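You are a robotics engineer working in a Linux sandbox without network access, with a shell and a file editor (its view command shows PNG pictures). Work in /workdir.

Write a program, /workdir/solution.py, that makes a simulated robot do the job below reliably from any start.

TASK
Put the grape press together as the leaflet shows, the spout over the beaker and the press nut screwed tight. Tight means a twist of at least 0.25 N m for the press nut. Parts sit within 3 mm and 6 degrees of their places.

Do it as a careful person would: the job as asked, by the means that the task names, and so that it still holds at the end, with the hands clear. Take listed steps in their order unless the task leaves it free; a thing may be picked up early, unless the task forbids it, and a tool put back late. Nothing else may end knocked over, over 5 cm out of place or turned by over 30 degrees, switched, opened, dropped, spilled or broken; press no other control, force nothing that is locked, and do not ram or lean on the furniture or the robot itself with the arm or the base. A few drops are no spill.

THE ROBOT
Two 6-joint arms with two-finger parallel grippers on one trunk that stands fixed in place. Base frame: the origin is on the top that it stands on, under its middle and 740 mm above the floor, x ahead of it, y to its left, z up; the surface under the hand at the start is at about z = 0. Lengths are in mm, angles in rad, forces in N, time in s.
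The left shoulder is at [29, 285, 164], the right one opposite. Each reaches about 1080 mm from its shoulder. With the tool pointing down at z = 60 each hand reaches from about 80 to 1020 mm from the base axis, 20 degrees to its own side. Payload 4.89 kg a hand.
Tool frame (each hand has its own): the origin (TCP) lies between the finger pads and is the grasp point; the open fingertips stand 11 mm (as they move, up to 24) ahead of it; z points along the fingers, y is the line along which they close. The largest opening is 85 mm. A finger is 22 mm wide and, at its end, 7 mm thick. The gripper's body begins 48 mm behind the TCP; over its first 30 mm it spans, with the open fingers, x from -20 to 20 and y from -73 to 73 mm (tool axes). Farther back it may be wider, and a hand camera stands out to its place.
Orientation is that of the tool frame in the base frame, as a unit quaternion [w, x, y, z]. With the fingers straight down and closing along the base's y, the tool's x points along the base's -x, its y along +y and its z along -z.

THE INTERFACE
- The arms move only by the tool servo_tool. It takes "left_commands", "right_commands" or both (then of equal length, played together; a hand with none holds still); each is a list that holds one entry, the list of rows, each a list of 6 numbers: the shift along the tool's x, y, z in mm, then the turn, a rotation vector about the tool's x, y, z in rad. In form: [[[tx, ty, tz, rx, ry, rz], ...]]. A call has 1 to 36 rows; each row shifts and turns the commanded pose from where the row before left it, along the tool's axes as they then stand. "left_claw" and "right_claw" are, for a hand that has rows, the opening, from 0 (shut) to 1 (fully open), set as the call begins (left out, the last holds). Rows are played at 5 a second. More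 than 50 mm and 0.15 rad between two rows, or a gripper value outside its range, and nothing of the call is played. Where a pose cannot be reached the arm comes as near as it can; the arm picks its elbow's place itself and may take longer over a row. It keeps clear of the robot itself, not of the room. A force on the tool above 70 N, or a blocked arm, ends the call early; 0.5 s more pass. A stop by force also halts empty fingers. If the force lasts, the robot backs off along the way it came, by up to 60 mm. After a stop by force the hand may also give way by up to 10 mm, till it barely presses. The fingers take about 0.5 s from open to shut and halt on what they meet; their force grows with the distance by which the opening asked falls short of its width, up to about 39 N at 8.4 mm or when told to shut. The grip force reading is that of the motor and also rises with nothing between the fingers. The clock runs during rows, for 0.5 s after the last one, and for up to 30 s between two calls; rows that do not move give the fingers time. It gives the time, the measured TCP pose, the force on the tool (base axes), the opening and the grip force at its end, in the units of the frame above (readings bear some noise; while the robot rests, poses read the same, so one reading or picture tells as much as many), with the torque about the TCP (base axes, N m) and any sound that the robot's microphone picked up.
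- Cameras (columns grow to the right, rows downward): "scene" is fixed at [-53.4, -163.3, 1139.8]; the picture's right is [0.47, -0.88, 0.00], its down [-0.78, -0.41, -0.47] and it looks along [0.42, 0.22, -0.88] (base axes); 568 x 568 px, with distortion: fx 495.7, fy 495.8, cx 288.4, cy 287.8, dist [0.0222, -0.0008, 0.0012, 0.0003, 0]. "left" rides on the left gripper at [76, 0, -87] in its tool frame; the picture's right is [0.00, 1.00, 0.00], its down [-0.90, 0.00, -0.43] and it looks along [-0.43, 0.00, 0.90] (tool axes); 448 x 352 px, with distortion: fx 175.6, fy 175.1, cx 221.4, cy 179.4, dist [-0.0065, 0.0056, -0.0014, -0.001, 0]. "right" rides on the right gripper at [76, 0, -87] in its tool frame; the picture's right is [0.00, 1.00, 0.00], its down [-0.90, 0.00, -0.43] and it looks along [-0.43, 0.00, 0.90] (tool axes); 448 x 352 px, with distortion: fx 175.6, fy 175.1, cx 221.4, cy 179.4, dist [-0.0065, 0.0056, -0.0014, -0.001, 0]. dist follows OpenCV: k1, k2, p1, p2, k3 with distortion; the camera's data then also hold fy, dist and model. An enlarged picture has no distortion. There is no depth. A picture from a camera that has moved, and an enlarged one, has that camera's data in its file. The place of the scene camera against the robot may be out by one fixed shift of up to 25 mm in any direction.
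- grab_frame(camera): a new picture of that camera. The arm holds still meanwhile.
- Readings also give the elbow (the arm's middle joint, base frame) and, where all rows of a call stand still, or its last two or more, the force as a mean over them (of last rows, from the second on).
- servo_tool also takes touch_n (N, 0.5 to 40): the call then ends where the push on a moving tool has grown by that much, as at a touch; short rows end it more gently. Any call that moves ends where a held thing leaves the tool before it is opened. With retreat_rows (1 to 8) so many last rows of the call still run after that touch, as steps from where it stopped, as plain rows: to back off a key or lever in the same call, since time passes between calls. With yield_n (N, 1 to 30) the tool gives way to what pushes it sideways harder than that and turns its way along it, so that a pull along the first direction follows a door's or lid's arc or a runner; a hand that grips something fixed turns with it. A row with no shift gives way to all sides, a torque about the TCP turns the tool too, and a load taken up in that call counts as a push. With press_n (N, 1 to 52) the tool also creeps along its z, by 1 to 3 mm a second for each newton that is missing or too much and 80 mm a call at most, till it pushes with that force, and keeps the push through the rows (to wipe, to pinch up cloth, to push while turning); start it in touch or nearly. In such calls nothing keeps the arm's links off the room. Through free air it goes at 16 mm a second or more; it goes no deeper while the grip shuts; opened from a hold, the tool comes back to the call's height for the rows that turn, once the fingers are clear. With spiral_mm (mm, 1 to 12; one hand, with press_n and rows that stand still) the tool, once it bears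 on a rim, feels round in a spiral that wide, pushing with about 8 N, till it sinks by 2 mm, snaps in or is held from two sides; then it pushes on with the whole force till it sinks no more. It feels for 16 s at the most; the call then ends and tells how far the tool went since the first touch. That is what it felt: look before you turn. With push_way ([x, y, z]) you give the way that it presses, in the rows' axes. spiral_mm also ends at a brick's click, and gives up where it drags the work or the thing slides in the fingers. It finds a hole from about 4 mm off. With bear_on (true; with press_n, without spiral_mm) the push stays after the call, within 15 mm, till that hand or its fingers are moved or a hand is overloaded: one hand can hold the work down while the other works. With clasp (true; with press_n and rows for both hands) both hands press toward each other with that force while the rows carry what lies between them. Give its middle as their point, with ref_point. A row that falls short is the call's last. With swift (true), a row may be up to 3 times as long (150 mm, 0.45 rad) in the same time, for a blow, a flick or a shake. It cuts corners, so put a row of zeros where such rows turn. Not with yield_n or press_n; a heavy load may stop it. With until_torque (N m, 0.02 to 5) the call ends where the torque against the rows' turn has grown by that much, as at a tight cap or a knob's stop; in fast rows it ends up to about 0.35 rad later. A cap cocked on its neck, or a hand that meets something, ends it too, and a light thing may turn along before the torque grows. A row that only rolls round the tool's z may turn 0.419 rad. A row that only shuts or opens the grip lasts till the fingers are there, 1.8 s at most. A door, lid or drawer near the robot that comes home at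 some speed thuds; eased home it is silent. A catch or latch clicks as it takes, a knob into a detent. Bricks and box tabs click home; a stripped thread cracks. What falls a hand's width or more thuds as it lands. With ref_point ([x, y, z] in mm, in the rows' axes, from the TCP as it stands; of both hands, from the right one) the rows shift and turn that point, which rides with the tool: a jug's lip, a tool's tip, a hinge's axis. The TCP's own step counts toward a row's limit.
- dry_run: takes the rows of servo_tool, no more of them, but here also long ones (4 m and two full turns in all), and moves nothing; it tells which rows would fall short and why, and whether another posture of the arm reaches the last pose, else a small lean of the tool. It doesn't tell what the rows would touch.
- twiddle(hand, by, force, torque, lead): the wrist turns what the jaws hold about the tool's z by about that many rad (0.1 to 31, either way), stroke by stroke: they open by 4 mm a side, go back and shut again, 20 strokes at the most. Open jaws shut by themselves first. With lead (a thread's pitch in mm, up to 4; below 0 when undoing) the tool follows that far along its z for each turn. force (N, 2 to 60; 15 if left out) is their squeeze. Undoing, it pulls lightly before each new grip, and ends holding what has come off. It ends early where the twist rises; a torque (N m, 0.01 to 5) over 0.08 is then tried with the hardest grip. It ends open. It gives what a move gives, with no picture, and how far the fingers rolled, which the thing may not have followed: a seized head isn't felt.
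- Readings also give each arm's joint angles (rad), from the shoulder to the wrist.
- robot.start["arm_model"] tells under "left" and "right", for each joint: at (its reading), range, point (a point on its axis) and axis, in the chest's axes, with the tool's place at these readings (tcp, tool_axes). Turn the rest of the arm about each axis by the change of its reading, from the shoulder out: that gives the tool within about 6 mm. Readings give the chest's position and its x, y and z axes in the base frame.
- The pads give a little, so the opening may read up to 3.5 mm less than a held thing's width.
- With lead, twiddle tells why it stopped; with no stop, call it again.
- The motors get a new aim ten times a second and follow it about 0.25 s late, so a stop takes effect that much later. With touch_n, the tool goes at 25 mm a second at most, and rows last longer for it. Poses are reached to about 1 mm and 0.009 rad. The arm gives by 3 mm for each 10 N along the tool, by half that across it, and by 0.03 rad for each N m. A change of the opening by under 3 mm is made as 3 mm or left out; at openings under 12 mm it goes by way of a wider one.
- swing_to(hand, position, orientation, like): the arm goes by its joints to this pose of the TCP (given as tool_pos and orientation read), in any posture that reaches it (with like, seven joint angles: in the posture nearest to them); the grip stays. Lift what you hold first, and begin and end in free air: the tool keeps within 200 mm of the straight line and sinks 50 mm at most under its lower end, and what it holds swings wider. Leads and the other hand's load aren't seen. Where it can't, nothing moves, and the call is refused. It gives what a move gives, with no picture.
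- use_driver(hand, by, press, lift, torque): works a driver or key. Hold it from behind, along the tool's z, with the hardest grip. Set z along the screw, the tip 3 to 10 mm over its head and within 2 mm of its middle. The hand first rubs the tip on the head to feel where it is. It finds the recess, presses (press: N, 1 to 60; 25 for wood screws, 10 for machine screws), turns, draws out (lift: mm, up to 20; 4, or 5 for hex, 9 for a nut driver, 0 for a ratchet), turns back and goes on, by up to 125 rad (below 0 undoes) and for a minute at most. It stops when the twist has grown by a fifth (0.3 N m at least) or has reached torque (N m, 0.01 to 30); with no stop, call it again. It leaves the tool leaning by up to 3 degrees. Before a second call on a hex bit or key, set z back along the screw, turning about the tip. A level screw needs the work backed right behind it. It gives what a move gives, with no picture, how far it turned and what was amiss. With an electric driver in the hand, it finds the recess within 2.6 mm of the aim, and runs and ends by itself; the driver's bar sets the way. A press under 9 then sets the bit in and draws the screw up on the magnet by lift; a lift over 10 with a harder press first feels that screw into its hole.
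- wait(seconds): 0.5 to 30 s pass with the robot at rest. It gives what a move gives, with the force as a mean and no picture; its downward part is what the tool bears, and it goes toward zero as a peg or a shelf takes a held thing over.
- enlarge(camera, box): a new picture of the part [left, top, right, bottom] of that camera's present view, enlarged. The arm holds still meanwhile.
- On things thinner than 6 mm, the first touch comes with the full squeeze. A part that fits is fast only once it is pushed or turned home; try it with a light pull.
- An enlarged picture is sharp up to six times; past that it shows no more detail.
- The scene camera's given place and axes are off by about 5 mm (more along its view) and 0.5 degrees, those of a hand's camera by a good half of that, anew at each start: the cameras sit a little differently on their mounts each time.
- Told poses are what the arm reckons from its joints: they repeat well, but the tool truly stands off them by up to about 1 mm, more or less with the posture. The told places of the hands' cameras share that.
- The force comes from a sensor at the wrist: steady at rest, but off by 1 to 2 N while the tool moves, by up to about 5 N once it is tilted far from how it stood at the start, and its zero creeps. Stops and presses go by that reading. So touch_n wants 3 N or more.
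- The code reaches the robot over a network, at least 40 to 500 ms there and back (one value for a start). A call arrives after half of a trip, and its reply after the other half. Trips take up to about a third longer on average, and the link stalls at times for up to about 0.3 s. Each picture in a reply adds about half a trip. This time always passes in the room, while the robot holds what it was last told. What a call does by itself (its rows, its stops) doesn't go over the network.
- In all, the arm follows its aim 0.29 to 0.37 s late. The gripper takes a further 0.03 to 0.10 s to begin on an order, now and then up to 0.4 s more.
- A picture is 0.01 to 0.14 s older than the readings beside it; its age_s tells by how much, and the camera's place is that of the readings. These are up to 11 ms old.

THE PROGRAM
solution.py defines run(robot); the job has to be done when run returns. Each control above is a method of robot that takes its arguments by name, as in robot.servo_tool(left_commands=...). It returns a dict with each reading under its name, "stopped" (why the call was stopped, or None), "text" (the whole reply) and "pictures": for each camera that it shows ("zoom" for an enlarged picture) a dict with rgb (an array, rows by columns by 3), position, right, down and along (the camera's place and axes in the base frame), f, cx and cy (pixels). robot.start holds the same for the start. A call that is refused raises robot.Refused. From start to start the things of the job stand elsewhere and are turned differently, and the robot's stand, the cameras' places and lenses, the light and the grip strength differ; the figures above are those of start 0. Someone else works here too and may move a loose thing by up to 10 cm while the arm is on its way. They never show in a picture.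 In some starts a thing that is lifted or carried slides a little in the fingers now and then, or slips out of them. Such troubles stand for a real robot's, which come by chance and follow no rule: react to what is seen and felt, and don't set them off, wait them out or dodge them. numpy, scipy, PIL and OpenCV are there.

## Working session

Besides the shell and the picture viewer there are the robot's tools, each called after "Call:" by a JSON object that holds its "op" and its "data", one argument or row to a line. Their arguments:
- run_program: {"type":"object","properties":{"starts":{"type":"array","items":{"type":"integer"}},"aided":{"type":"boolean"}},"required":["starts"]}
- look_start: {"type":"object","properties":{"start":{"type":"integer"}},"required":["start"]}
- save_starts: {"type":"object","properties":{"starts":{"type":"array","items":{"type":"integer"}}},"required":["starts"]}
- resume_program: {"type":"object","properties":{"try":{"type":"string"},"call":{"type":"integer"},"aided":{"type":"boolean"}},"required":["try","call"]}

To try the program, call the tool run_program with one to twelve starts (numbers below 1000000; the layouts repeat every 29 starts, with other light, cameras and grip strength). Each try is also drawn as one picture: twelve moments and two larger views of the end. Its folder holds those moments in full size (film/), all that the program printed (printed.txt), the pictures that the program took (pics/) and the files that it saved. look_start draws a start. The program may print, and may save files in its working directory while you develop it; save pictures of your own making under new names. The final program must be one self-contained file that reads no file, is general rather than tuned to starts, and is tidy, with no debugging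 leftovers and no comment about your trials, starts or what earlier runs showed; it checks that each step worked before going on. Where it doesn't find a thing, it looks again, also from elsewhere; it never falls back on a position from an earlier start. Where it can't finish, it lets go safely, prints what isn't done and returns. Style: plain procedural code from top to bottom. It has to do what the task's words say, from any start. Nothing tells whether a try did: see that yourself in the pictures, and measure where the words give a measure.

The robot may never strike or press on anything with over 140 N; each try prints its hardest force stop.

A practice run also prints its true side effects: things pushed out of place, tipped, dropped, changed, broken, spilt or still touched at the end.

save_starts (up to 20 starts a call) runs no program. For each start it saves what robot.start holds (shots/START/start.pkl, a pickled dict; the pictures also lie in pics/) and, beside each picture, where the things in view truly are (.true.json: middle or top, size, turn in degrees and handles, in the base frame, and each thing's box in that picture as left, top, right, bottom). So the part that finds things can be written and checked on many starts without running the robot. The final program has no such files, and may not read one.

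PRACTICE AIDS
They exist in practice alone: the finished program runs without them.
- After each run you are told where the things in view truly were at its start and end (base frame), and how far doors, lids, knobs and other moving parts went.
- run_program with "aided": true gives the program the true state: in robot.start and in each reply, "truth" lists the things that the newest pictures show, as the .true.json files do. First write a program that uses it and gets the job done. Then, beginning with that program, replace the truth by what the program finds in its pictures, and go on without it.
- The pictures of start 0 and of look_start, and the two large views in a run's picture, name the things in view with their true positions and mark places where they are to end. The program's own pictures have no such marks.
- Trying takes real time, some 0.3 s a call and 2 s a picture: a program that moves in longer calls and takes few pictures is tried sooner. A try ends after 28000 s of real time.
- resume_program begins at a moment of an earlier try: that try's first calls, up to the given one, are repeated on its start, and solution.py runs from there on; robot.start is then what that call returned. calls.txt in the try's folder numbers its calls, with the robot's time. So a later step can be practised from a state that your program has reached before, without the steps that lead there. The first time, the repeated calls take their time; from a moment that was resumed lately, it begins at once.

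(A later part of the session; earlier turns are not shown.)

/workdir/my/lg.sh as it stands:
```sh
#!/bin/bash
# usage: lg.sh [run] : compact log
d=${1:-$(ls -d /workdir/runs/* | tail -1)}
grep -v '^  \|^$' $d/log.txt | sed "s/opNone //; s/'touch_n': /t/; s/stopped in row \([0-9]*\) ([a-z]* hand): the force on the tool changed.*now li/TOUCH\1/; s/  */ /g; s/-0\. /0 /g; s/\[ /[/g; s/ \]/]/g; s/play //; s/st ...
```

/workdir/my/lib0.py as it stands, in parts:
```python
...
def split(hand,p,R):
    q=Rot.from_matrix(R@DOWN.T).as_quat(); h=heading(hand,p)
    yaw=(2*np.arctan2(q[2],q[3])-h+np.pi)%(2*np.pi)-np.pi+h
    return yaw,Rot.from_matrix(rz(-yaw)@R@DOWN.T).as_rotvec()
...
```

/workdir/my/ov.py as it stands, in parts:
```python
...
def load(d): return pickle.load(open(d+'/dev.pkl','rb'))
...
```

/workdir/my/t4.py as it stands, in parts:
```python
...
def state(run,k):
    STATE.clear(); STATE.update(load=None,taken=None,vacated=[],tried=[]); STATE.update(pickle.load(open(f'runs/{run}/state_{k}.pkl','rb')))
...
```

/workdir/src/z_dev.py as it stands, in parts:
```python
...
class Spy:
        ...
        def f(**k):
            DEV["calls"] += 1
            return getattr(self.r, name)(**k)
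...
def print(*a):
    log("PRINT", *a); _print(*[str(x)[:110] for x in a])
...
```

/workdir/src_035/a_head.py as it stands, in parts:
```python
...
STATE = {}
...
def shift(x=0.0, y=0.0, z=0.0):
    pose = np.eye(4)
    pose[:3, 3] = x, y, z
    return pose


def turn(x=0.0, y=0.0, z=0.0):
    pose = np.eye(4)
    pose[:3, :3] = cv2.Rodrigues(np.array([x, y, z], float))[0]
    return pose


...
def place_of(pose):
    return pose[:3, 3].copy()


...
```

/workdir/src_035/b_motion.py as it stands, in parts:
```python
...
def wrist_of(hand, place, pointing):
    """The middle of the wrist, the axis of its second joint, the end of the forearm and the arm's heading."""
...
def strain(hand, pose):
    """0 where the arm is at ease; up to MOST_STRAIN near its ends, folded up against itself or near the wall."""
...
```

```bash
cd /workdir && grep -a "GOFAIL" runs/035_start30/log.txt | cut -c1-220; cat > my/t11.py <<'E'
exec(open('/workdir/my/t7.py').read().split("if __name__")[0])
state('035_start30',10)
print(STATE['shoulder'])
for h,p,rv in (('right',(433.9,-97.9,113.2),(-5.5,122.9,2.5)),('right',(430.5,-95.8,95.5),(-5.5,122.9,2.5)),('left',(349.4,-172.9,73.6),(168.9,0.2,62.1)),('left',(449.3,-208.7,143.4),(-5.9,131.2,2.5))):
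    T=shift(*p)@turn(*np.radians(rv)); m,a,f,hd=wrist_of(h,place_of(T),T[:3,2]); print(h,'mid',m.round(),'w2',(m-100*a).round(),'fore',f.round(),'strain',round(strain(h,T),2))
import pickle
s=pickle.load(open('shots/1/start.pkl','rb')); print({k:np.round(v,1).tolist() for k,v in s['arm_model']['left'].items() if k in('point','at')})
print([(n,place_of(p).round()) for _,n,p in STATE['loose']])
E
python3 my/t11.py; my/lg.sh runs/035_start30 | sed -n '/^\[525 /,/^\[549 /p' | cut -c1-180
```

```text
[547 t848] GOFAIL from [433.9 -97.9 113.2] rv[ -5.5 122.9   2.5] via [array([430.5, -95.8,  95.5])] at [433.4 -88.4 117.8] rv[ -4.8 108.7   2.7] [0.738, 0.675, 0.0, 2.433, 4.273, 2.189, 0.236] time_s: 848.2 | left_tool_p
[742 t1157] GOFAIL from [ 349.4 -172.9   73.6] rv[168.9   0.2  62.1] via [array([ 349.1, -173.1,  295. ])] at [ 349.6 -172.7   72.7] rv[168.9   0.2  62.3] [1.129, 0.595, 0.0, 1.82, 2.765, 2.197, -2.126] time_s: 1157.3 | 
[994 t1604] GOFAIL from [ 449.3 -208.7  143.4] rv[ -5.9 131.2   2.5] via [array([ 449.3, -208.7,  203. ])] at [ 448.5 -208.   143.3] rv[ -5.9 131.1   2.4] [1.059, 0.663, 0.0, 1.562, 2.663, 2.327, 0.974] time_s: 1604.2 | 
{'left': array([ 60.1, 420.1, 164.2]), 'right': array([  60.1, -419.9,  164.2])}
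right mid [ 232. -115.  245.] w2 [ 184. -154.  167.] fore [ 264. -252.  167.] strain 0.0
right mid [ 228. -112.  227.] w2 [ 181. -153.  149.] fore [ 262. -250.  149.] strain 0.0
left mid [ 193. -173.  258.] w2 [153. -87. 225.] fore [269. -34. 225.] strain 0.0
left mid [ 268. -224.  303.] w2 [ 225. -145.  262.] fore [336. -84. 262.] strain 0.0
{'at': [0.3, 0.1, 0.0, 1.5, 1.5, 1.6, 0.3], 'point': [[60.0, 420.0, 0.0], [25.4, 286.4, 0.0], [25.4, 286.4, 0.0], [93.9, 404.0, 423.4], [473.3, 305.8, 432.0], [441.5, 182.8, 432.0], [538.3, 157.7, 332.0]]}
[('block', array([ 235., -179.,   14.])), ('block', array([ 249., -291.,   14.])), ('washer', array([243., 303.,  14.])), ('plate', array([ 385., -307.,   14.])), ('nut', array([259., 225.,  14.])), ('hoop', array([205., 463.,  14.]))]
[525 t806] plan right stave STOPGAP c10.0 dry4 cpu3.4 at[373.5 -163.8 42.2] z[-0.5 -0.3 -0.8] roll-0.1 strain0.0 put[433.9 -97.8 83.6] z[0.8 0.1 -0.5] roll0.4
[528 t812] fit#96 stave v[133] s0.73 [312.4 -198.6 19.3] tilt90.0 d[0.1 -0.4 -0.5] rv[-0.2 -0.1 -0.1]
[531 t816] settle n3 [0.9 0.4 0.5] [7.7 1.3 7.9]
[532 t818] right n5 {t5.0} -> [372.8 -164.4 42.3] F[1.6 -0.2 -0.2] w36.3 g0.1 
[533 t819] right n1 op0.0 {} -> [372.7 -164.4 42.5] F[1.2 -0.2 0.5] w26.1 g27.1 
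[538 t828] fit#97 stave inhand v[134] s0.85 [49.4 0.3 46.7] tilt113.3 d[-0.3 -10.6 3.] rv[-9.4 0.1 -0.5]
[538 t828] fit#98 bars v[134] s0.54 [491. -203.6 13.2] tilt0.2 d[1.7 2.7 -0.4] rv[0. 0. -0.2]
[539 t830] settle n1 [0.1 -0.1 0.1] [-1.8 -3.6 0.9]
[540 t832] right n13 {t5.0} -> [431.5 -97. 95.2] F[0.2 0.4 2.] w26.1 g27.4 TOUCH4
[541 t840] right n1 {'press_n': 8, 'spiral_mm': 4, 'push_way': [0.9190415349517029, 0.006734208700485682, 0.3941031685571637]} -> [428.6 -92.8 103.3] F[-0.2 0.8 0.8] w26.1 g26.8 st
[542 t841] right n1 {t10.0} -> [428.6 -92.8 107.4] F[-0.2 0.7 0.9] w26.1 g27.4 
[546 t845] fit#99 stave inhand v[135] s0.79 [53.7 0.1 36.1] tilt102.3 d[-0.1 -21.8 5.2] rv[-20.4 0.2 0.5]
[546 t845] fit#100 bars v[135] s0.55 [490.6 -203.6 13.1] tilt0.2 d[1.8 3.1 -0.4] rv[0. 0. -0.3]
[547 t848] right n4 {} -> [433.4 -88.4 117.8] F[-0.2 1.2 1.5] w26.1 g26.7 stopped in row 4 (right hand): the arm was blocked (forearm on something outside); the commanded pose is n
[547 t848] GOFAIL from [433.9 -97.9 113.2] rv[-5.5 122.9 2.5] via [array([430.5, -95.8, 95.5])] at [433.4 -88.4 117.8] rv[-4.8 108.7 2.7] [0.738, 0.675, 0.0, 2.433, 4.273, 2.189, 0
[547 t848] PRINT stave: the right hand was stopped in row 4 (right hand): the arm was blocked (forearm on something outside); the commanded pose is now the measured one
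[547 t848] RECOVER right stave load 26.1 [433.4 -88.4 117.8] from [312.4 -198.6 19.3]
[548 t849] right n1 op0.0 {} -> [433.3 -88.5 117.9] F[-0.2 1.1 1.4] w26.1 g27.2 
[552 t860] right n16 {t5.0} -> [373.6 -164.5 53.9] F[1.5 0.1 -0.5] w26.1 g26.8 TOUCH12
[553 t862] right n1 op31.1 {} -> [373.6 -164.5 53.9] F[1.9 0. -0.3] w30.7 g0.0 
[559 t868] fit#101 stand v[137] s0.82 [390.1 66.4 0.2] tilt0.1 d[-0.4 -3.5 0.1] rv[-0.1 0.1 -0.9]
[562 t872] fit#102 stave v[136, 138] s0.21 [432.5 97.5 80.4] tilt1.2 d[-0.5 0.5 1.8] rv[-0.2 -1.2 -0.7]
[564 t876] fit#103 rack v[139] s0.50 [493.2 -203.9 13.5] tilt0.4 d[-13.2 -2.9 -0.5] rv[0.4 0. 8.1]
[564 t876] fit#104 bars v[139] s0.87 [493.1 -203.9 14.1] tilt0.0 d[-13.1 -2.8 0.1] rv[0 0 8.1]
[573 t887] count 0 fitted 6 v 140 0.28
[575 t892] loose v143 blo7.8(241,-291) blo6.2(235,-179) was3.7(243,303) pla2.3(385,-305) nut2.1(259,225) hoo1.8(205,463)
[584 t902] stray#105 v[144, 145, 146] 0.87[355. -176. 18.]t90 0.46[356. -180. 38.]t92 0.41[412. -29. 32.]t95
[593 t911] stray#106 v[147, 148, 149] 0.90[355. -176. 19.]t89 0.37[359. -173. -1.]t120 0.37[353. -173. 39.]t97
[593 t911] stray_near [373.6 -164.5] [355.1 -175.8 19.6] tilt90 wide0.00 [0.81, 0.79, 0.61]
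[599 t922] plan left stave STOPGAP c10.1 dry6 cpu4.2 at[317.9 -197.1 42.6] z[0.3 0.2 -0.9] roll1.5 strain0.0 put[395.5 255.3 41.8] z[0.3 0.2 -0.9] roll2.4
[602 t930] fit#107 stave v[150] s0.72 [398. -149. 19.7] tilt90.2 d[1.7 0.2 -0.5] rv[0.1 -0.3 -0.2]
[604 t933] settle n2 [-0.4 -0.2 0.1] [-2.7 4. 1.]
[605 t935] left n5 {t5.0} -> [318.4 -194.9 42.3] F[0.4 -0.5 0.2] w37.0 g0.0 
[606 t936] left n1 op0.0 {} -> [318.3 -194.9 42.4] F[0. -0.1 0.3] w26.1 g26.6 
[611 t949] left n16 {t5.0} -> [395.8 254.8 42.3] F[0.6 -0.1 -0.3] w26.1 g26.9 TOUCH16
[612 t951] left n1 op31.1 {} -> [395.8 254.8 42.2] F[0.5 -0.1 -0.6] w30.7 g0.1 
[618 t957] fit#108 stand v[152] s0.90 [389.6 67.2 -0.3] tilt0.1 d[0.2 -2.9 -0.3] rv[0 0 -1.]
[621 t960] fit#109 stave v[151, 153] s0.13 [431.9 100. 80.7] tilt3.1 d[1. -1.1 2.2] rv[-3. 0.9 1.8]
[624 t969] fit#110 rack v[154] s0.51 [493.9 -204.9 13.9] tilt0.3 d[-10.2 -2.5 -0.1] rv[0.3 0. 8.1]
[624 t969] fit#111 bars v[154] s0.87 [493.8 -204.8 14.] tilt0.0 d[-10.1 -2.4 0] rv[0 0 8.1]
[633 t980] count 0 fitted 6 v 155 0.26
[635 t984] loose v158 blo8.0(241,-290) blo7.8(235,-178) was3.7(243,303) pla2.3(385,-306) nut2.1(259,225) hoo1.8(205,463)
[645 t998] stray#112 v[159, 160, 161] 0.88[432. 275. 19.]t89 0.53[423. 279. 37.]t108 0.50[433. 278. -1.]t85
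[654 t1008] stray#113 v[162, 163, 164] 0.90[432. 275. 19.]t91 0.37[429. 270. 39.]t118 0.32[422. 261. 60.]t147
[654 t1008] stray_near [395.8 254.8] [432. 274.6 18.8] tilt90 wide-0.02 [0.78, 0.74, 0.76]
[661 t1008] plan left stave STOPGAP c9.8 dry7 cpu4.2 at[421.1 268. 42.] z[0.3 0.2 -0.9] roll-0.7 strain0.0 put[342.3 -173.8 41.8] z[0.3 0 -0.9] roll-1.0
[664 t1023] fit#114 stave v[165] s0.76 [476.2 299.5 17.9] tilt89.6 d[-0.2 -1. -0.7] rv[-0.5 0.1 0.5]
[667 t1027] settle n3 [-0.6 0.6 -0.3] [-2.5 -2.4 -1.8]
[668 t1029] left n4 {t5.0} -> [422.2 268.7 41.9] F[0.8 0.2 -0.6] w37.3 g0.1 
[669 t1030] left n1 op0.0 {} -> [422.2 268.7 41.9] F[0.9 -0.1 -0.4] w26.1 g26.6 
[674 t1044] left n16 {t5.0} -> [342.3 -173.1 42.] F[0.4 -0.2 0.4] w26.1 g26.5 TOUCH16
[675 t1045] left n1 op31.1 {} -> [342.4 -173.1 41.9] F[0.3 -0.2 0.1] w30.7 g0.1 
[681 t1052] fit#115 stand v[167] s0.74 [388.9 66.6 0.1] tilt0.1 d[-0.5 -3.5 0.1] rv[-0.1 0.1 -0.9]
[684 t1055] fit#116 stave v[166, 168] s0.17 [431.4 98.3 78.1] tilt1.4 d[-0.1 0.3 -0.4] rv[1.4 0.2 0.6]
[687 t1061] fit#117 rack v[169] s0.51 [493.7 -205. 13.9] tilt0.3 d[-14.6 -2.9 -0.1] rv[0.3 0. 8.1]
[687 t1061] fit#118 bars v[169] s0.87 [493.7 -205. 14.] tilt0.0 d[-14.6 -2.9 0.] rv[0 0 8.1]
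[696 t1072] count 0 fitted 6 v 170 0.26
[698 t1076] loose v173 blo8.3(242,-291) blo5.9(234,-177) was3.7(243,303) pla2.3(386,-305) nut2.1(259,225) hoo1.8(205,463)
[707 t1087] stray#119 v[174, 175, 176] 0.86[355. -174. 18.]t90 0.46[347. -172. 37.]t57 0.40[406. -28. 33.]t89
[716 t1096] stray#120 v[177, 178, 179] 0.90[355. -174. 19.]t90 0.36[350. -175. -3.]t122 0.36[344. -173. 35.]t126
[716 t1096] stray_near [342.3 -173.1] [355.2 -173.7 19.6] tilt90 wide-0.00 [0.68, 0.8, 0.79]
[720 t1108] plan left stave STOPGAP c9.8 dry4 cpu5.2 at[350.8 -173.7 42.] z[0.7 0 -0.8] roll2.1 strain0.0 put[498.8 -204.6 68.6] z[0.7 0.1 -0.7] roll-0.9
[723 t1116] fit#121 stave v[180] s0.93 [403.5 -173.1 18.2] tilt89.0 d[0.7 1.1 1.7] rv[0.5 0. 0.]
[726 t1121] settle n3 [-0.4 -0.1 -0.3] [-6.1 -0.2 -3.]
[727 t1122] left n4 {t5.0} -> [348.9 -172.7 41.] F[0.5 0.1 0.1] w37.3 g0.1 
[728 t1124] left n1 op0.0 {} -> [348.9 -172.7 41.2] F[0.6 0.4 0.4] w26.1 g26.8 
[733 t1135] fit#122 stave inhand v[181] s0.05 [33.9 -1.4 53.2] tilt130.2 d[1.4 -4.7 -6.] rv[-1.1 -0.7 0.1]
[733 t1135] fit#123 stave inhand v[181] s0.06 [38.8 -1.2 51.9] tilt122.6 d[1.2 -33.6 -2.5] rv[-37.4 -0.6 0.2]
[733 t1135] PRINT stave: the stave is not seen in the fingers
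[733 t1135] RECOVER left stave load 26.1 [497.9 -204.2 102.5] from [403.5 -173.1 18.2]
[734 t1137] left n1 op0.0 {} -> [497.9 -204.1 102.2] F[0.5 -1. 8.9] w26.1 g27.0 
[738 t1150] left n16 {t5.0} -> [349.1 -173.1 43.3] F[-0.3 -0.7 0.] w26.1 g26.7 TOUCH16
[739 t1151] left n1 op31.1 {} -> [349.1 -173.1 43.2] F[-0.4 -0.5 -0.6] w30.7 g0.0 
[741 t1155] left n7 {} -> [349.5 -173.3 280.] F[-0.2 0.3 -0.7] w30.7 g0.2 ['left hand out of reach, approached as far as the arm can:row 6 (row 6: the arm would meet the other arm;
[742 t1157] GOFAIL from [349.4 -172.9 73.6] rv[168.9 0.2 62.1] via [array([349.1, -173.1, 295.])] at [349.6 -172.7 72.7] rv[168.9 0.2 62.3] [1.129, 0.595, 0.0, 1.82, 2.765, 2.197, 
[742 t1157] PRINT stave: the left hand cannot reach that far
[747 t1162] fit#124 stand v[183] s0.91 [389.6 67.2 -0.3] tilt0.0 d[0.2 -3. -0.3] rv[0 -0.1 -1.]
[750 t1165] fit#125 stave v[182, 184] s0.12 [430.5 98.1 80.1] tilt2.7 d[0.3 1.1 1.6] rv[-2.5 -1.2 0.5]
[753 t1173] fit#126 rack v[185] s0.50 [493.4 -204.7 13.8] tilt0.3 d[-10.4 -2.9 -0.2] rv[0.3 0. 8.]
[753 t1173] fit#127 bars v[185] s0.86 [493.3 -204.7 14.] tilt0.0 d[-10.5 -2.8 0] rv[0 0 8.]
[762 t1184] count 0 fitted 6 v 186 0.28
[764 t1188] loose v189 blo8.1(242,-290) blo7.7(236,-178) was3.7(243,303) pla2.3(386,-306) nut2.1(259,225) hoo1.8(205,463)
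[773 t1199] stray#128 v[190, 191, 192] 0.85[355. -174. 19.]t91 0.47[352. -172. 38.]t91 0.42[409. -25. 15.]t91
[782 t1209] stray#129 v[193, 194, 195] 0.91[355. -174. 19.]t90 0.37[350. -175. -1.]t58 0.36[357. -171. 39.]t80
[782 t1209] stray_near [349.1 -173.1] [355.1 -173.6 18.6] tilt90 wide0.00 [0.84, 0.75, 0.79]
[788 t1221] plan left stave STOPGAP c10.1 dry6 cpu4.0 at[312.4 -173.6 41.8] z[0.3 0. -0.9] roll2.1 strain0.0 put[392.5 297.4 41.8] z[0 -0.3 -0.9] roll-1.3
[791 t1230] fit#130 stave v[196] s0.70 [404.1 -172.8 19.3] tilt90.3 d[0.8 -0.5 1.] rv[-0.2 -0.1 0]
[794 t1234] settle n3 [0.2 0.4 -0.1] [4.3 -0.6 4.6]
[795 t1236] left n4 {t5.0} -> [311.4 -172.5 42.4] F[-0.1 -0.7 0.1] w37.3 g0.0 
[796 t1237] left n1 op0.0 {} -> [311.4 -172.4 42.5] F[0.4 -0.8 0.6] w26.1 g27.0 
[802 t1256] left n16 {t5.0} -> [393.1 297.5 42.6] F[-0.5 -0.3 0.9] w26.1 g26.7 TOUCH16
[803 t1257] left n1 op31.1 {} -> [391.9 297.4 42.9] F[-0.1 -1.2 0.] w30.7 g0.0 
[809 t1264] fit#131 stand v[198] s0.92 [389.4 66. 0.] tilt0.1 d[0 -4.1 0] rv[0. 0 -1.]
[811 t1267] fit#132 stand v[199] s0.61 [389.2 67.9 -1.1] tilt0.1 d[1.4 -1.7 -1.2] rv[0 0 41.]
[855 t1331] fit#133 stave v[216, 217] s0.19 [432.7 93.3 76.9] tilt0.2 d[-1.7 0.6 -1.3] rv[0.2 0.1 0.3]
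[858 t1338] fit#134 rack v[218] s0.51 [493.2 -205. 13.9] tilt0.3 d[-10.8 -1.8 -0.1] rv[0.3 0. 8.1]
[858 t1338] fit#135 bars v[218] s0.87 [493.1 -205.1 13.9] tilt0.0 d[-10.8 -1.7 -0.1] rv[0 0 8.1]
[867 t1348] count 0 fitted 6 v 219 0.29
[869 t1353] loose v222 blo7.6(241,-290) blo7.2(235,-178) was3.7(243,303) pla2.3(385,-306) nut2.1(259,225) hoo1.8(205,463)
[879 t1366] stray#136 v[223, 224, 225] 0.88[392. 253. 19.]t92 0.48[389. 253. 39.]t75 0.45[396. 257. -1.]t114
[888 t1377] stray#137 v[226, 227, 228] 0.86[393. 253. 19.]t90 0.36[393. 259. -1.]t123 0.34[394. 234. 11.]t112
[888 t1377] stray_near [393.1 297.5] [392.6 253.4 19.3] tilt90 wide-0.02 [0.78, 0.74, 0.61]
[890 t1377] plan left stave STOPGAP c8.6 dry2 cpu4.8 at[392.3 283.2 40.1] z[0. -0.8 -0.6] roll-0.8 strain0.0 put[439.9 -153.6 93.7] z[0.6 0.1 -0.8] roll-1.0
[894 t1394] fit#138 stave v[229] s0.77 [393.1 203.8 19.8] tilt90.3 d[0.6 -0.4 0.4] rv[-0.2 0 0.1]
[896 t1398] settle n2 [0.1 -0.3 0.1] [2.8 -0.4 2.1]
[897 t1400] left n5 {t5.0} -> [392.9 283.5 40.2] F[-2.2 -0.6 1.1] w37.3 g0.0 
[898 t1401] left n1 op0.0 {} -> [392.9 283.6 40.4] F[-2.4 -0.9 1.6] w26.1 g26.6 
[903 t1410] fit#139 stave inhand v[230] s0.66 [39.4 1.4 72.2] tilt139.0 d[-1.4 -4.5 -0.8] rv[-0.9 1.4 0.2]
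[903 t1410] fit#140 stave inhand v[230] s0.66 [35. 1.3 67.8] tilt140.3 d[-1.3 -33.7 10.3] rv[-28.3 1.4 0]
[903 t1410] fit#141 bars v[230] s0.51 [491.8 -204.4 13.6] tilt0.0 d[0.8 1.2 -0.4] rv[0.1 0 -0.3]
[906 t1415] settle n3 [0.5 -0.1 -2.1] [2.8 6.1 -0.3]
[907 t1416] left n12 {t5.0} -> [442.3 -151.9 113.3] F[-1.2 1. 2.7] w26.1 g27.4 TOUCH3 
[908 t1434] left n1 {'press_n': 8, 'spiral_mm': 4, 'push_way': [0.6519779769577425, 0.021023811665017936, 0.7579463812864098]} -> [449.8 -151.1 109.6] F[-0.6 2.1 6.3] w26.1 g26.4 
[909 t1435] left n3 {t10.0} -> [449.7 -151. 121.3] F[-0.4 0.6 -1.] w26.1 g26.8 
[913 t1439] fit#142 stave inhand v[231] s0.68 [41.3 1. 62.3] tilt133.5 d[-1. -12.3 5.5] rv[-6.4 1. 0.2]
[913 t1439] fit#143 stave inhand v[231] s0.66 [41.6 0.9 62.6] tilt133.1 d[-0.9 -41.2 14.] rv[-35.5 0.9 -0.1]
[913 t1439] fit#144 bars v[231] s0.45 [490.3 -204.8 13.6] tilt0.1 d[0.6 2.7 -0.3] rv[0.1 0 -0.2]
[915 t1443] settle n2 [-0.1 -0.4 0.3] [0.8 2.8 -3.2]
[916 t1444] left n13 {t5.0} -> [441.7 -152.8 106.7] F[-0.8 0.9 -1.1] w26.1 g26.6 TOUCH4 
[917 t1462] left n1 {'press_n': 8, 'spiral_mm': 4, 'push_way': [0.7194001668423341, 0.016544365574532073, 0.6943987931404824]} -> [439.6 -156.9 101.7] F[-1.1 4.6 8.3] w26.4 g26.6 
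[918 t1463] left n3 {t10.0} -> [440. -157.6 112.7] F[-0.3 0.7 -1.2] w26.4 g26.4 
[922 t1467] fit#145 stave inhand v[232] s0.85 [44.8 0.5 56.3] tilt130.0 d[-0.5 -18.9 7.9] rv[-9.9 0.6 0.7]
[922 t1467] fit#146 bars v[232] s0.53 [490.6 -204.9 13.5] tilt0.1 d[0.4 2.5 -0.4] rv[0.1 0. -0.1]
[925 t1472] settle n3 [0.1 0.2 1.8] [3. 0.1 8.1]
[926 t1473] left n14 {t5.0} -> [444.5 -152.4 106.7] F[-0.6 1.6 -0.8] w26.4 g26.8 TOUCH4 
[927 t1491] left n1 {'press_n': 8, 'spiral_mm': 4, 'push_way': [0.7623880107837396, 0.0073583634935639256, 0.6470783379930973]} -> [445.5 -155.6 100.1] F[1.8 8.9 8.8] w26.4 g26.7 
[928 t1492] left n3 {t10.0} -> [444.4 -157.6 110.2] F[-0.4 1.2 -0.8] w26.4 g26.8 
[928 t1492] PRINT stave: the stave would not go on
[928 t1492] RECOVER left stave load 26.4 [444.4 -157.6 110.2] from [393.1 203.8 19.8]
[929 t1493] left n1 op0.0 {} -> [444.4 -157.6 110.1] F[-0.5 1. -0.9] w26.4 g26.5 
[933 t1505] left n16 {t5.0} -> [392.5 283.7 42.9] F[-1.8 -0.3 0.3] w26.1 g26.4 TOUCH15
[934 t1506] left n1 op31.1 {} -> [392.6 283.8 42.8] F[-2.1 -0.6 0.2] w31.4 g0.0 
[940 t1514] fit#147 stand v[234] s0.80 [389.6 67.1 -0.5] tilt0.1 d[0. -0.2 -0.2] rv[-0.1 0. 0]
[943 t1518] fit#148 stave v[233, 235] s0.15 [431.7 95.9 81.] tilt2.2 d[1. -0.1 2.9] rv[-1.7 -1.4 -0.2]
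[946 t1524] fit#149 rack v[236] s0.48 [494. -204.9 13.7] tilt0.3 d[-9.7 -2.9 -0.3] rv[0.3 0. 8.]
[946 t1524] fit#150 bars v[236] s0.91 [493.9 -204.7 13.8] tilt0.0 d[-9.6 -2.8 -0.2] rv[0 0 8.1]
[955 t1534] count 0 fitted 6 v 237 0.25
[957 t1539] loose v240 blo8.5(235,-179) blo8.1(241,-291) was3.7(243,303) pla2.3(385,-307) nut2.1(259,225) hoo1.8(205,463)
[967 t1552] stray#151 v[241, 242, 243] 0.87[392. 260. 29.]t91 0.58[396. 260. 9.]t101 0.48[389. 270. 46.]t54
[976 t1562] stray#152 v[244, 245, 246] 0.86[392. 260. 27.]t89 0.41[394. 264. 46.]t64 0.36[393. 243. 15.]t114
[976 t1562] stray_near [392.5 283.7] [392.3 260. 27.4] tilt90 wide0.02 [0.69, 0.71, 0.72]
[978 t1562] plan left stave STOPGAP c8.0 dry2 cpu9.1 at[393.9 309.3 43.5] z[0 -0.7 -0.7] roll-0.9 strain0.0 put[450.2 -208.6 113.1] z[0.7 0.1 -0.7] roll-1.0
[981 t1582] fit#153 stave v[247] s0.82 [391.4 210.1 29.3] tilt91.1 d[0.4 -1.7 0.2] rv[-0.9 0.1 0]
[984 t1587] settle n3 [-0.3 0.7 -0.2] [-6. -7.7 0.2]
[985 t1589] left n4 {t5.0} -> [394.9 309. 43.4] F[-1.7 -0.6 0.] w37.3 g0.0 
[986 t1590] left n1 op0.0 {} -> [394.2 309.3 43.4] F[-1.6 -0.3 0.8] w26.1 g26.9 
[991 t1600] fit#154 stave inhand v[248] s0.20 [68.6 -0.5 81.8] tilt133.2 d[0.5 -0.1 -6.2] rv[2. 1.1 0.7]
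[991 t1600] fit#155 stave inhand v[248] s0.27 [76.2 0.5 83.] tilt130.8 d[-0.5 -52. 0.3] rv[-29.1 1.8 0.7]
[991 t1600] PRINT stave: the stave is not seen in the fingers
[991 t1600] RECOVER left stave load 26.1 [449.5 -208.7 143.9] from [391.4 210.1 29.3]
[992 t1602] left n1 op0.0 {} -> [449.3 -208.7 143.4] F[-1.6 2.6 14.] w26.1 g26.6 
[994 t1604] GOFAIL from [449.3 -208.7 143.4] rv[-5.9 131.2 2.5] via [array([449.3, -208.7, 203.])] at [448.5 -208. 143.3] rv[-5.9 131.1 2.4] [1.059, 0.663, 0.0, 1.562, 2.663, 2.327
[994 t1604] PRINT stave: the left hand cannot reach that far
[995 t1605] left n1 op31.1 {} -> [448.8 -208.3 143.4] F[-0.3 0.8 0.1] w31.4 g0.1 
[1001 t1612] fit#156 stand v[250] s0.81 [388.9 66.5 0] tilt0.2 d[-0.6 -0.8 0.3] rv[-0.1 0.1 0.1]
[1004 t1615] fit#157 stave v[249, 251] s0.11 [432.9 94.2 76.2] tilt2.4 d[-1.1 -0.2 -2.] rv[2.4 0.4 1.7]
[1007 t1621] fit#158 rack v[252] s0.42 [493.6 -204.8 13.8] tilt0.1 d[-11. -1.6 -0.2] rv[0.1 0. 8.]
[1007 t1621] fit#159 bars v[252] s0.85 [493.5 -204.8 13.9] tilt0.1 d[-11.1 -1.6 -0.1] rv[0 0 8.]
[1016 t1632] count 0 fitted 6 v 253 0.35 0.21
[1018 t1637] loose v256 blo8.3(241,-290) blo5.7(235,-178) was3.7(243,303) pla2.3(385,-306) nut2.1(259,225) hoo1.8(205,463)
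[1027 t1647] stray#160 v[257, 258, 259] 0.51[491. -153. 39.]t96 0.41[482. -195. 61.]t159 0.39[462. -94. 63.]t6
[1036 t1657] stray#161 v[260, 261, 262] 0.69[491. -153. 36.]t92 0.43[500. -175. 38.]t92 0.40[463. -94. 63.]t7
[1036 t1657] stray_near [448.5 -208.] [490.6 -152.4 37.1] tilt94 wide0.36 [0.66, 0.69, 0.63]
[1036 t1657] PRINT stave: neither hand can take it
[1036 t1657] RECOVER left stave 85.1 [599.7 340. 440.2] from None
[1042 t1670] fit#162 stand v[264] s0.87 [389.7 66.4 -0.4] tilt0.1 d[0.2 -0.9 -0.1] rv[-0.1 0.1 0.1]
[1045 t1673] fit#163 stave v[263, 265] s0.18 [430.3 95.7 78.7] tilt2.0 d[1.6 1.2 0.5] rv[1.8 0.9 0.2]
[1048 t1679] fit#164 rack v[266] s0.42 [493.4 -203.2 14.3] tilt0.3 d[-8.6 -2.1 0.3] rv[0.2 0.1 8.]
[1048 t1679] fit#165 bars v[266] s0.85 [493.6 -205.1 14.] tilt0.0 d[-10.5 -2.4 0.] rv[0 0 8.]
[1057 t1690] count 0 fitted 6 v 267 0.34 0.26
[1059 t1695] loose v270 blo8.9(242,-292) blo8.6(236,-180) was3.7(243,303) pla2.3(386,-306) nut2.1(259,225) hoo1.8(205,463)
[1068 t1706] stray#166 v[271, 272, 273] 0.51[491. -153. 37.]t92 0.41[481. -196. 64.]t160 0.39[484. -169. 49.]t168
[1076 t1715] stray#167 v[274, 275, 276] 0.66[491. -153. 38.]t94 0.41[500. -155. 63.]t60 0.40[501. -177. 40.]t92
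[1076 t1715] stray_near [490.6 -152.4] [490.8 -152.8 38.6] tilt94 wide-0.36 [0.61, 0.71, 0.61]
[1078 t1715] plan right stave STOPGAP c16.1 dry2 cpu1.1 at[517.1 -194. 63.8] z[-0.5 0.3 -0.8] roll1.2 strain0.0 put[433.4 -98. 113.9] z[0.8 0.1 -0.5] roll0.4
[1081 t1728] fit#168 stave v[277] s0.63 [471.6 -105.7 35.5] tilt86.2 d[-0.2 -0.8 -0.9] rv[-0.3 -0.2 0.1]
[1082 t1730] settle n1 [-0.3 -0.1 0.4] [2.9 1.1 -2.3]
[1083 t1732] right n5 {t5.0} -> [517.9 -192.9 63.3] F[2.7 1.7 -0.2] w37.0 g0.1 
[1084 t1733] right n1 op0.0 {} -> [519.9 -193.1 64.6] F[8. 2.6 1.5] w0.0 g21.7 
[1084 t1733] PRINT stave: the fingers missed the stave
[1084 t1733] RECOVER right stave 0.0 [519.9 -193.1 64.6] from None
[1085 t1734] right n1 op5.0 {} -> [519.9 -193.2 64.6] F[1.9 1.5 -0.5] w5.9 g0.1 
[1091 t1741] fit#169 stand v[279] s0.80 [390.2 67.6 -0.2] tilt0.1 d[-0.3 0.5 -0.2] rv[0. 0. 0.1]
[1094 t1745] fit#170 stave v[278, 280] s0.16 [433.3 93.4 77.7] tilt1.5 d[-1.2 0.6 -0.9] rv[1.3 -0.8 -1.5]
[1096 t1749] fit#171 rack v[281] s0.46 [492.9 -203.7 14.1] tilt0.3 d[-7.2 -0.8 0.1] rv[0.3 0.1 8.]
[1096 t1749] fit#172 bars v[281] s0.89 [493.1 -205.1 14.] tilt0.0 d[-8.6 -1.2 0] rv[0 0 8.]
[1105 t1760] count 0 fitted 6 v 282 0.36 0.27
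[1107 t1764] loose v285 blo8.3(241,-290) blo7.5(235,-178) was3.7(243,303) pla2.3(385,-306) nut2.1(259,225) hoo1.8(205,463)
[1116 t1775] stray#173 v[286, 287, 288] 0.65[490. -152. 26.]t89 0.51[489. -159. 46.]t113 0.47[477. -152. 2.]t94
[1125 t1785] stray#174 v[289, 290, 291] 0.72[490. -151. 27.]t90 0.54[490. -152. 49.]t92 0.43[487. -130. 25.]t94
[1125 t1785] stray_near [490.8 -152.8] [490. -151.6 26.5] tilt90 wide-1.00 [0.75, 0.85, 0.69]
[1125 t1785] PRINT stave: neither hand can take it
[1125 t1785] RECOVER right stave 85.1 [369.8 -72. 295.4] from None
[1126 t1789] PRINT Stopped: the stave could not be put in its place. Not done: stave, stave, stave, stave, hoop, plate, block, block, washer, nut.
[1127 t1792] end; real 2353 s
```

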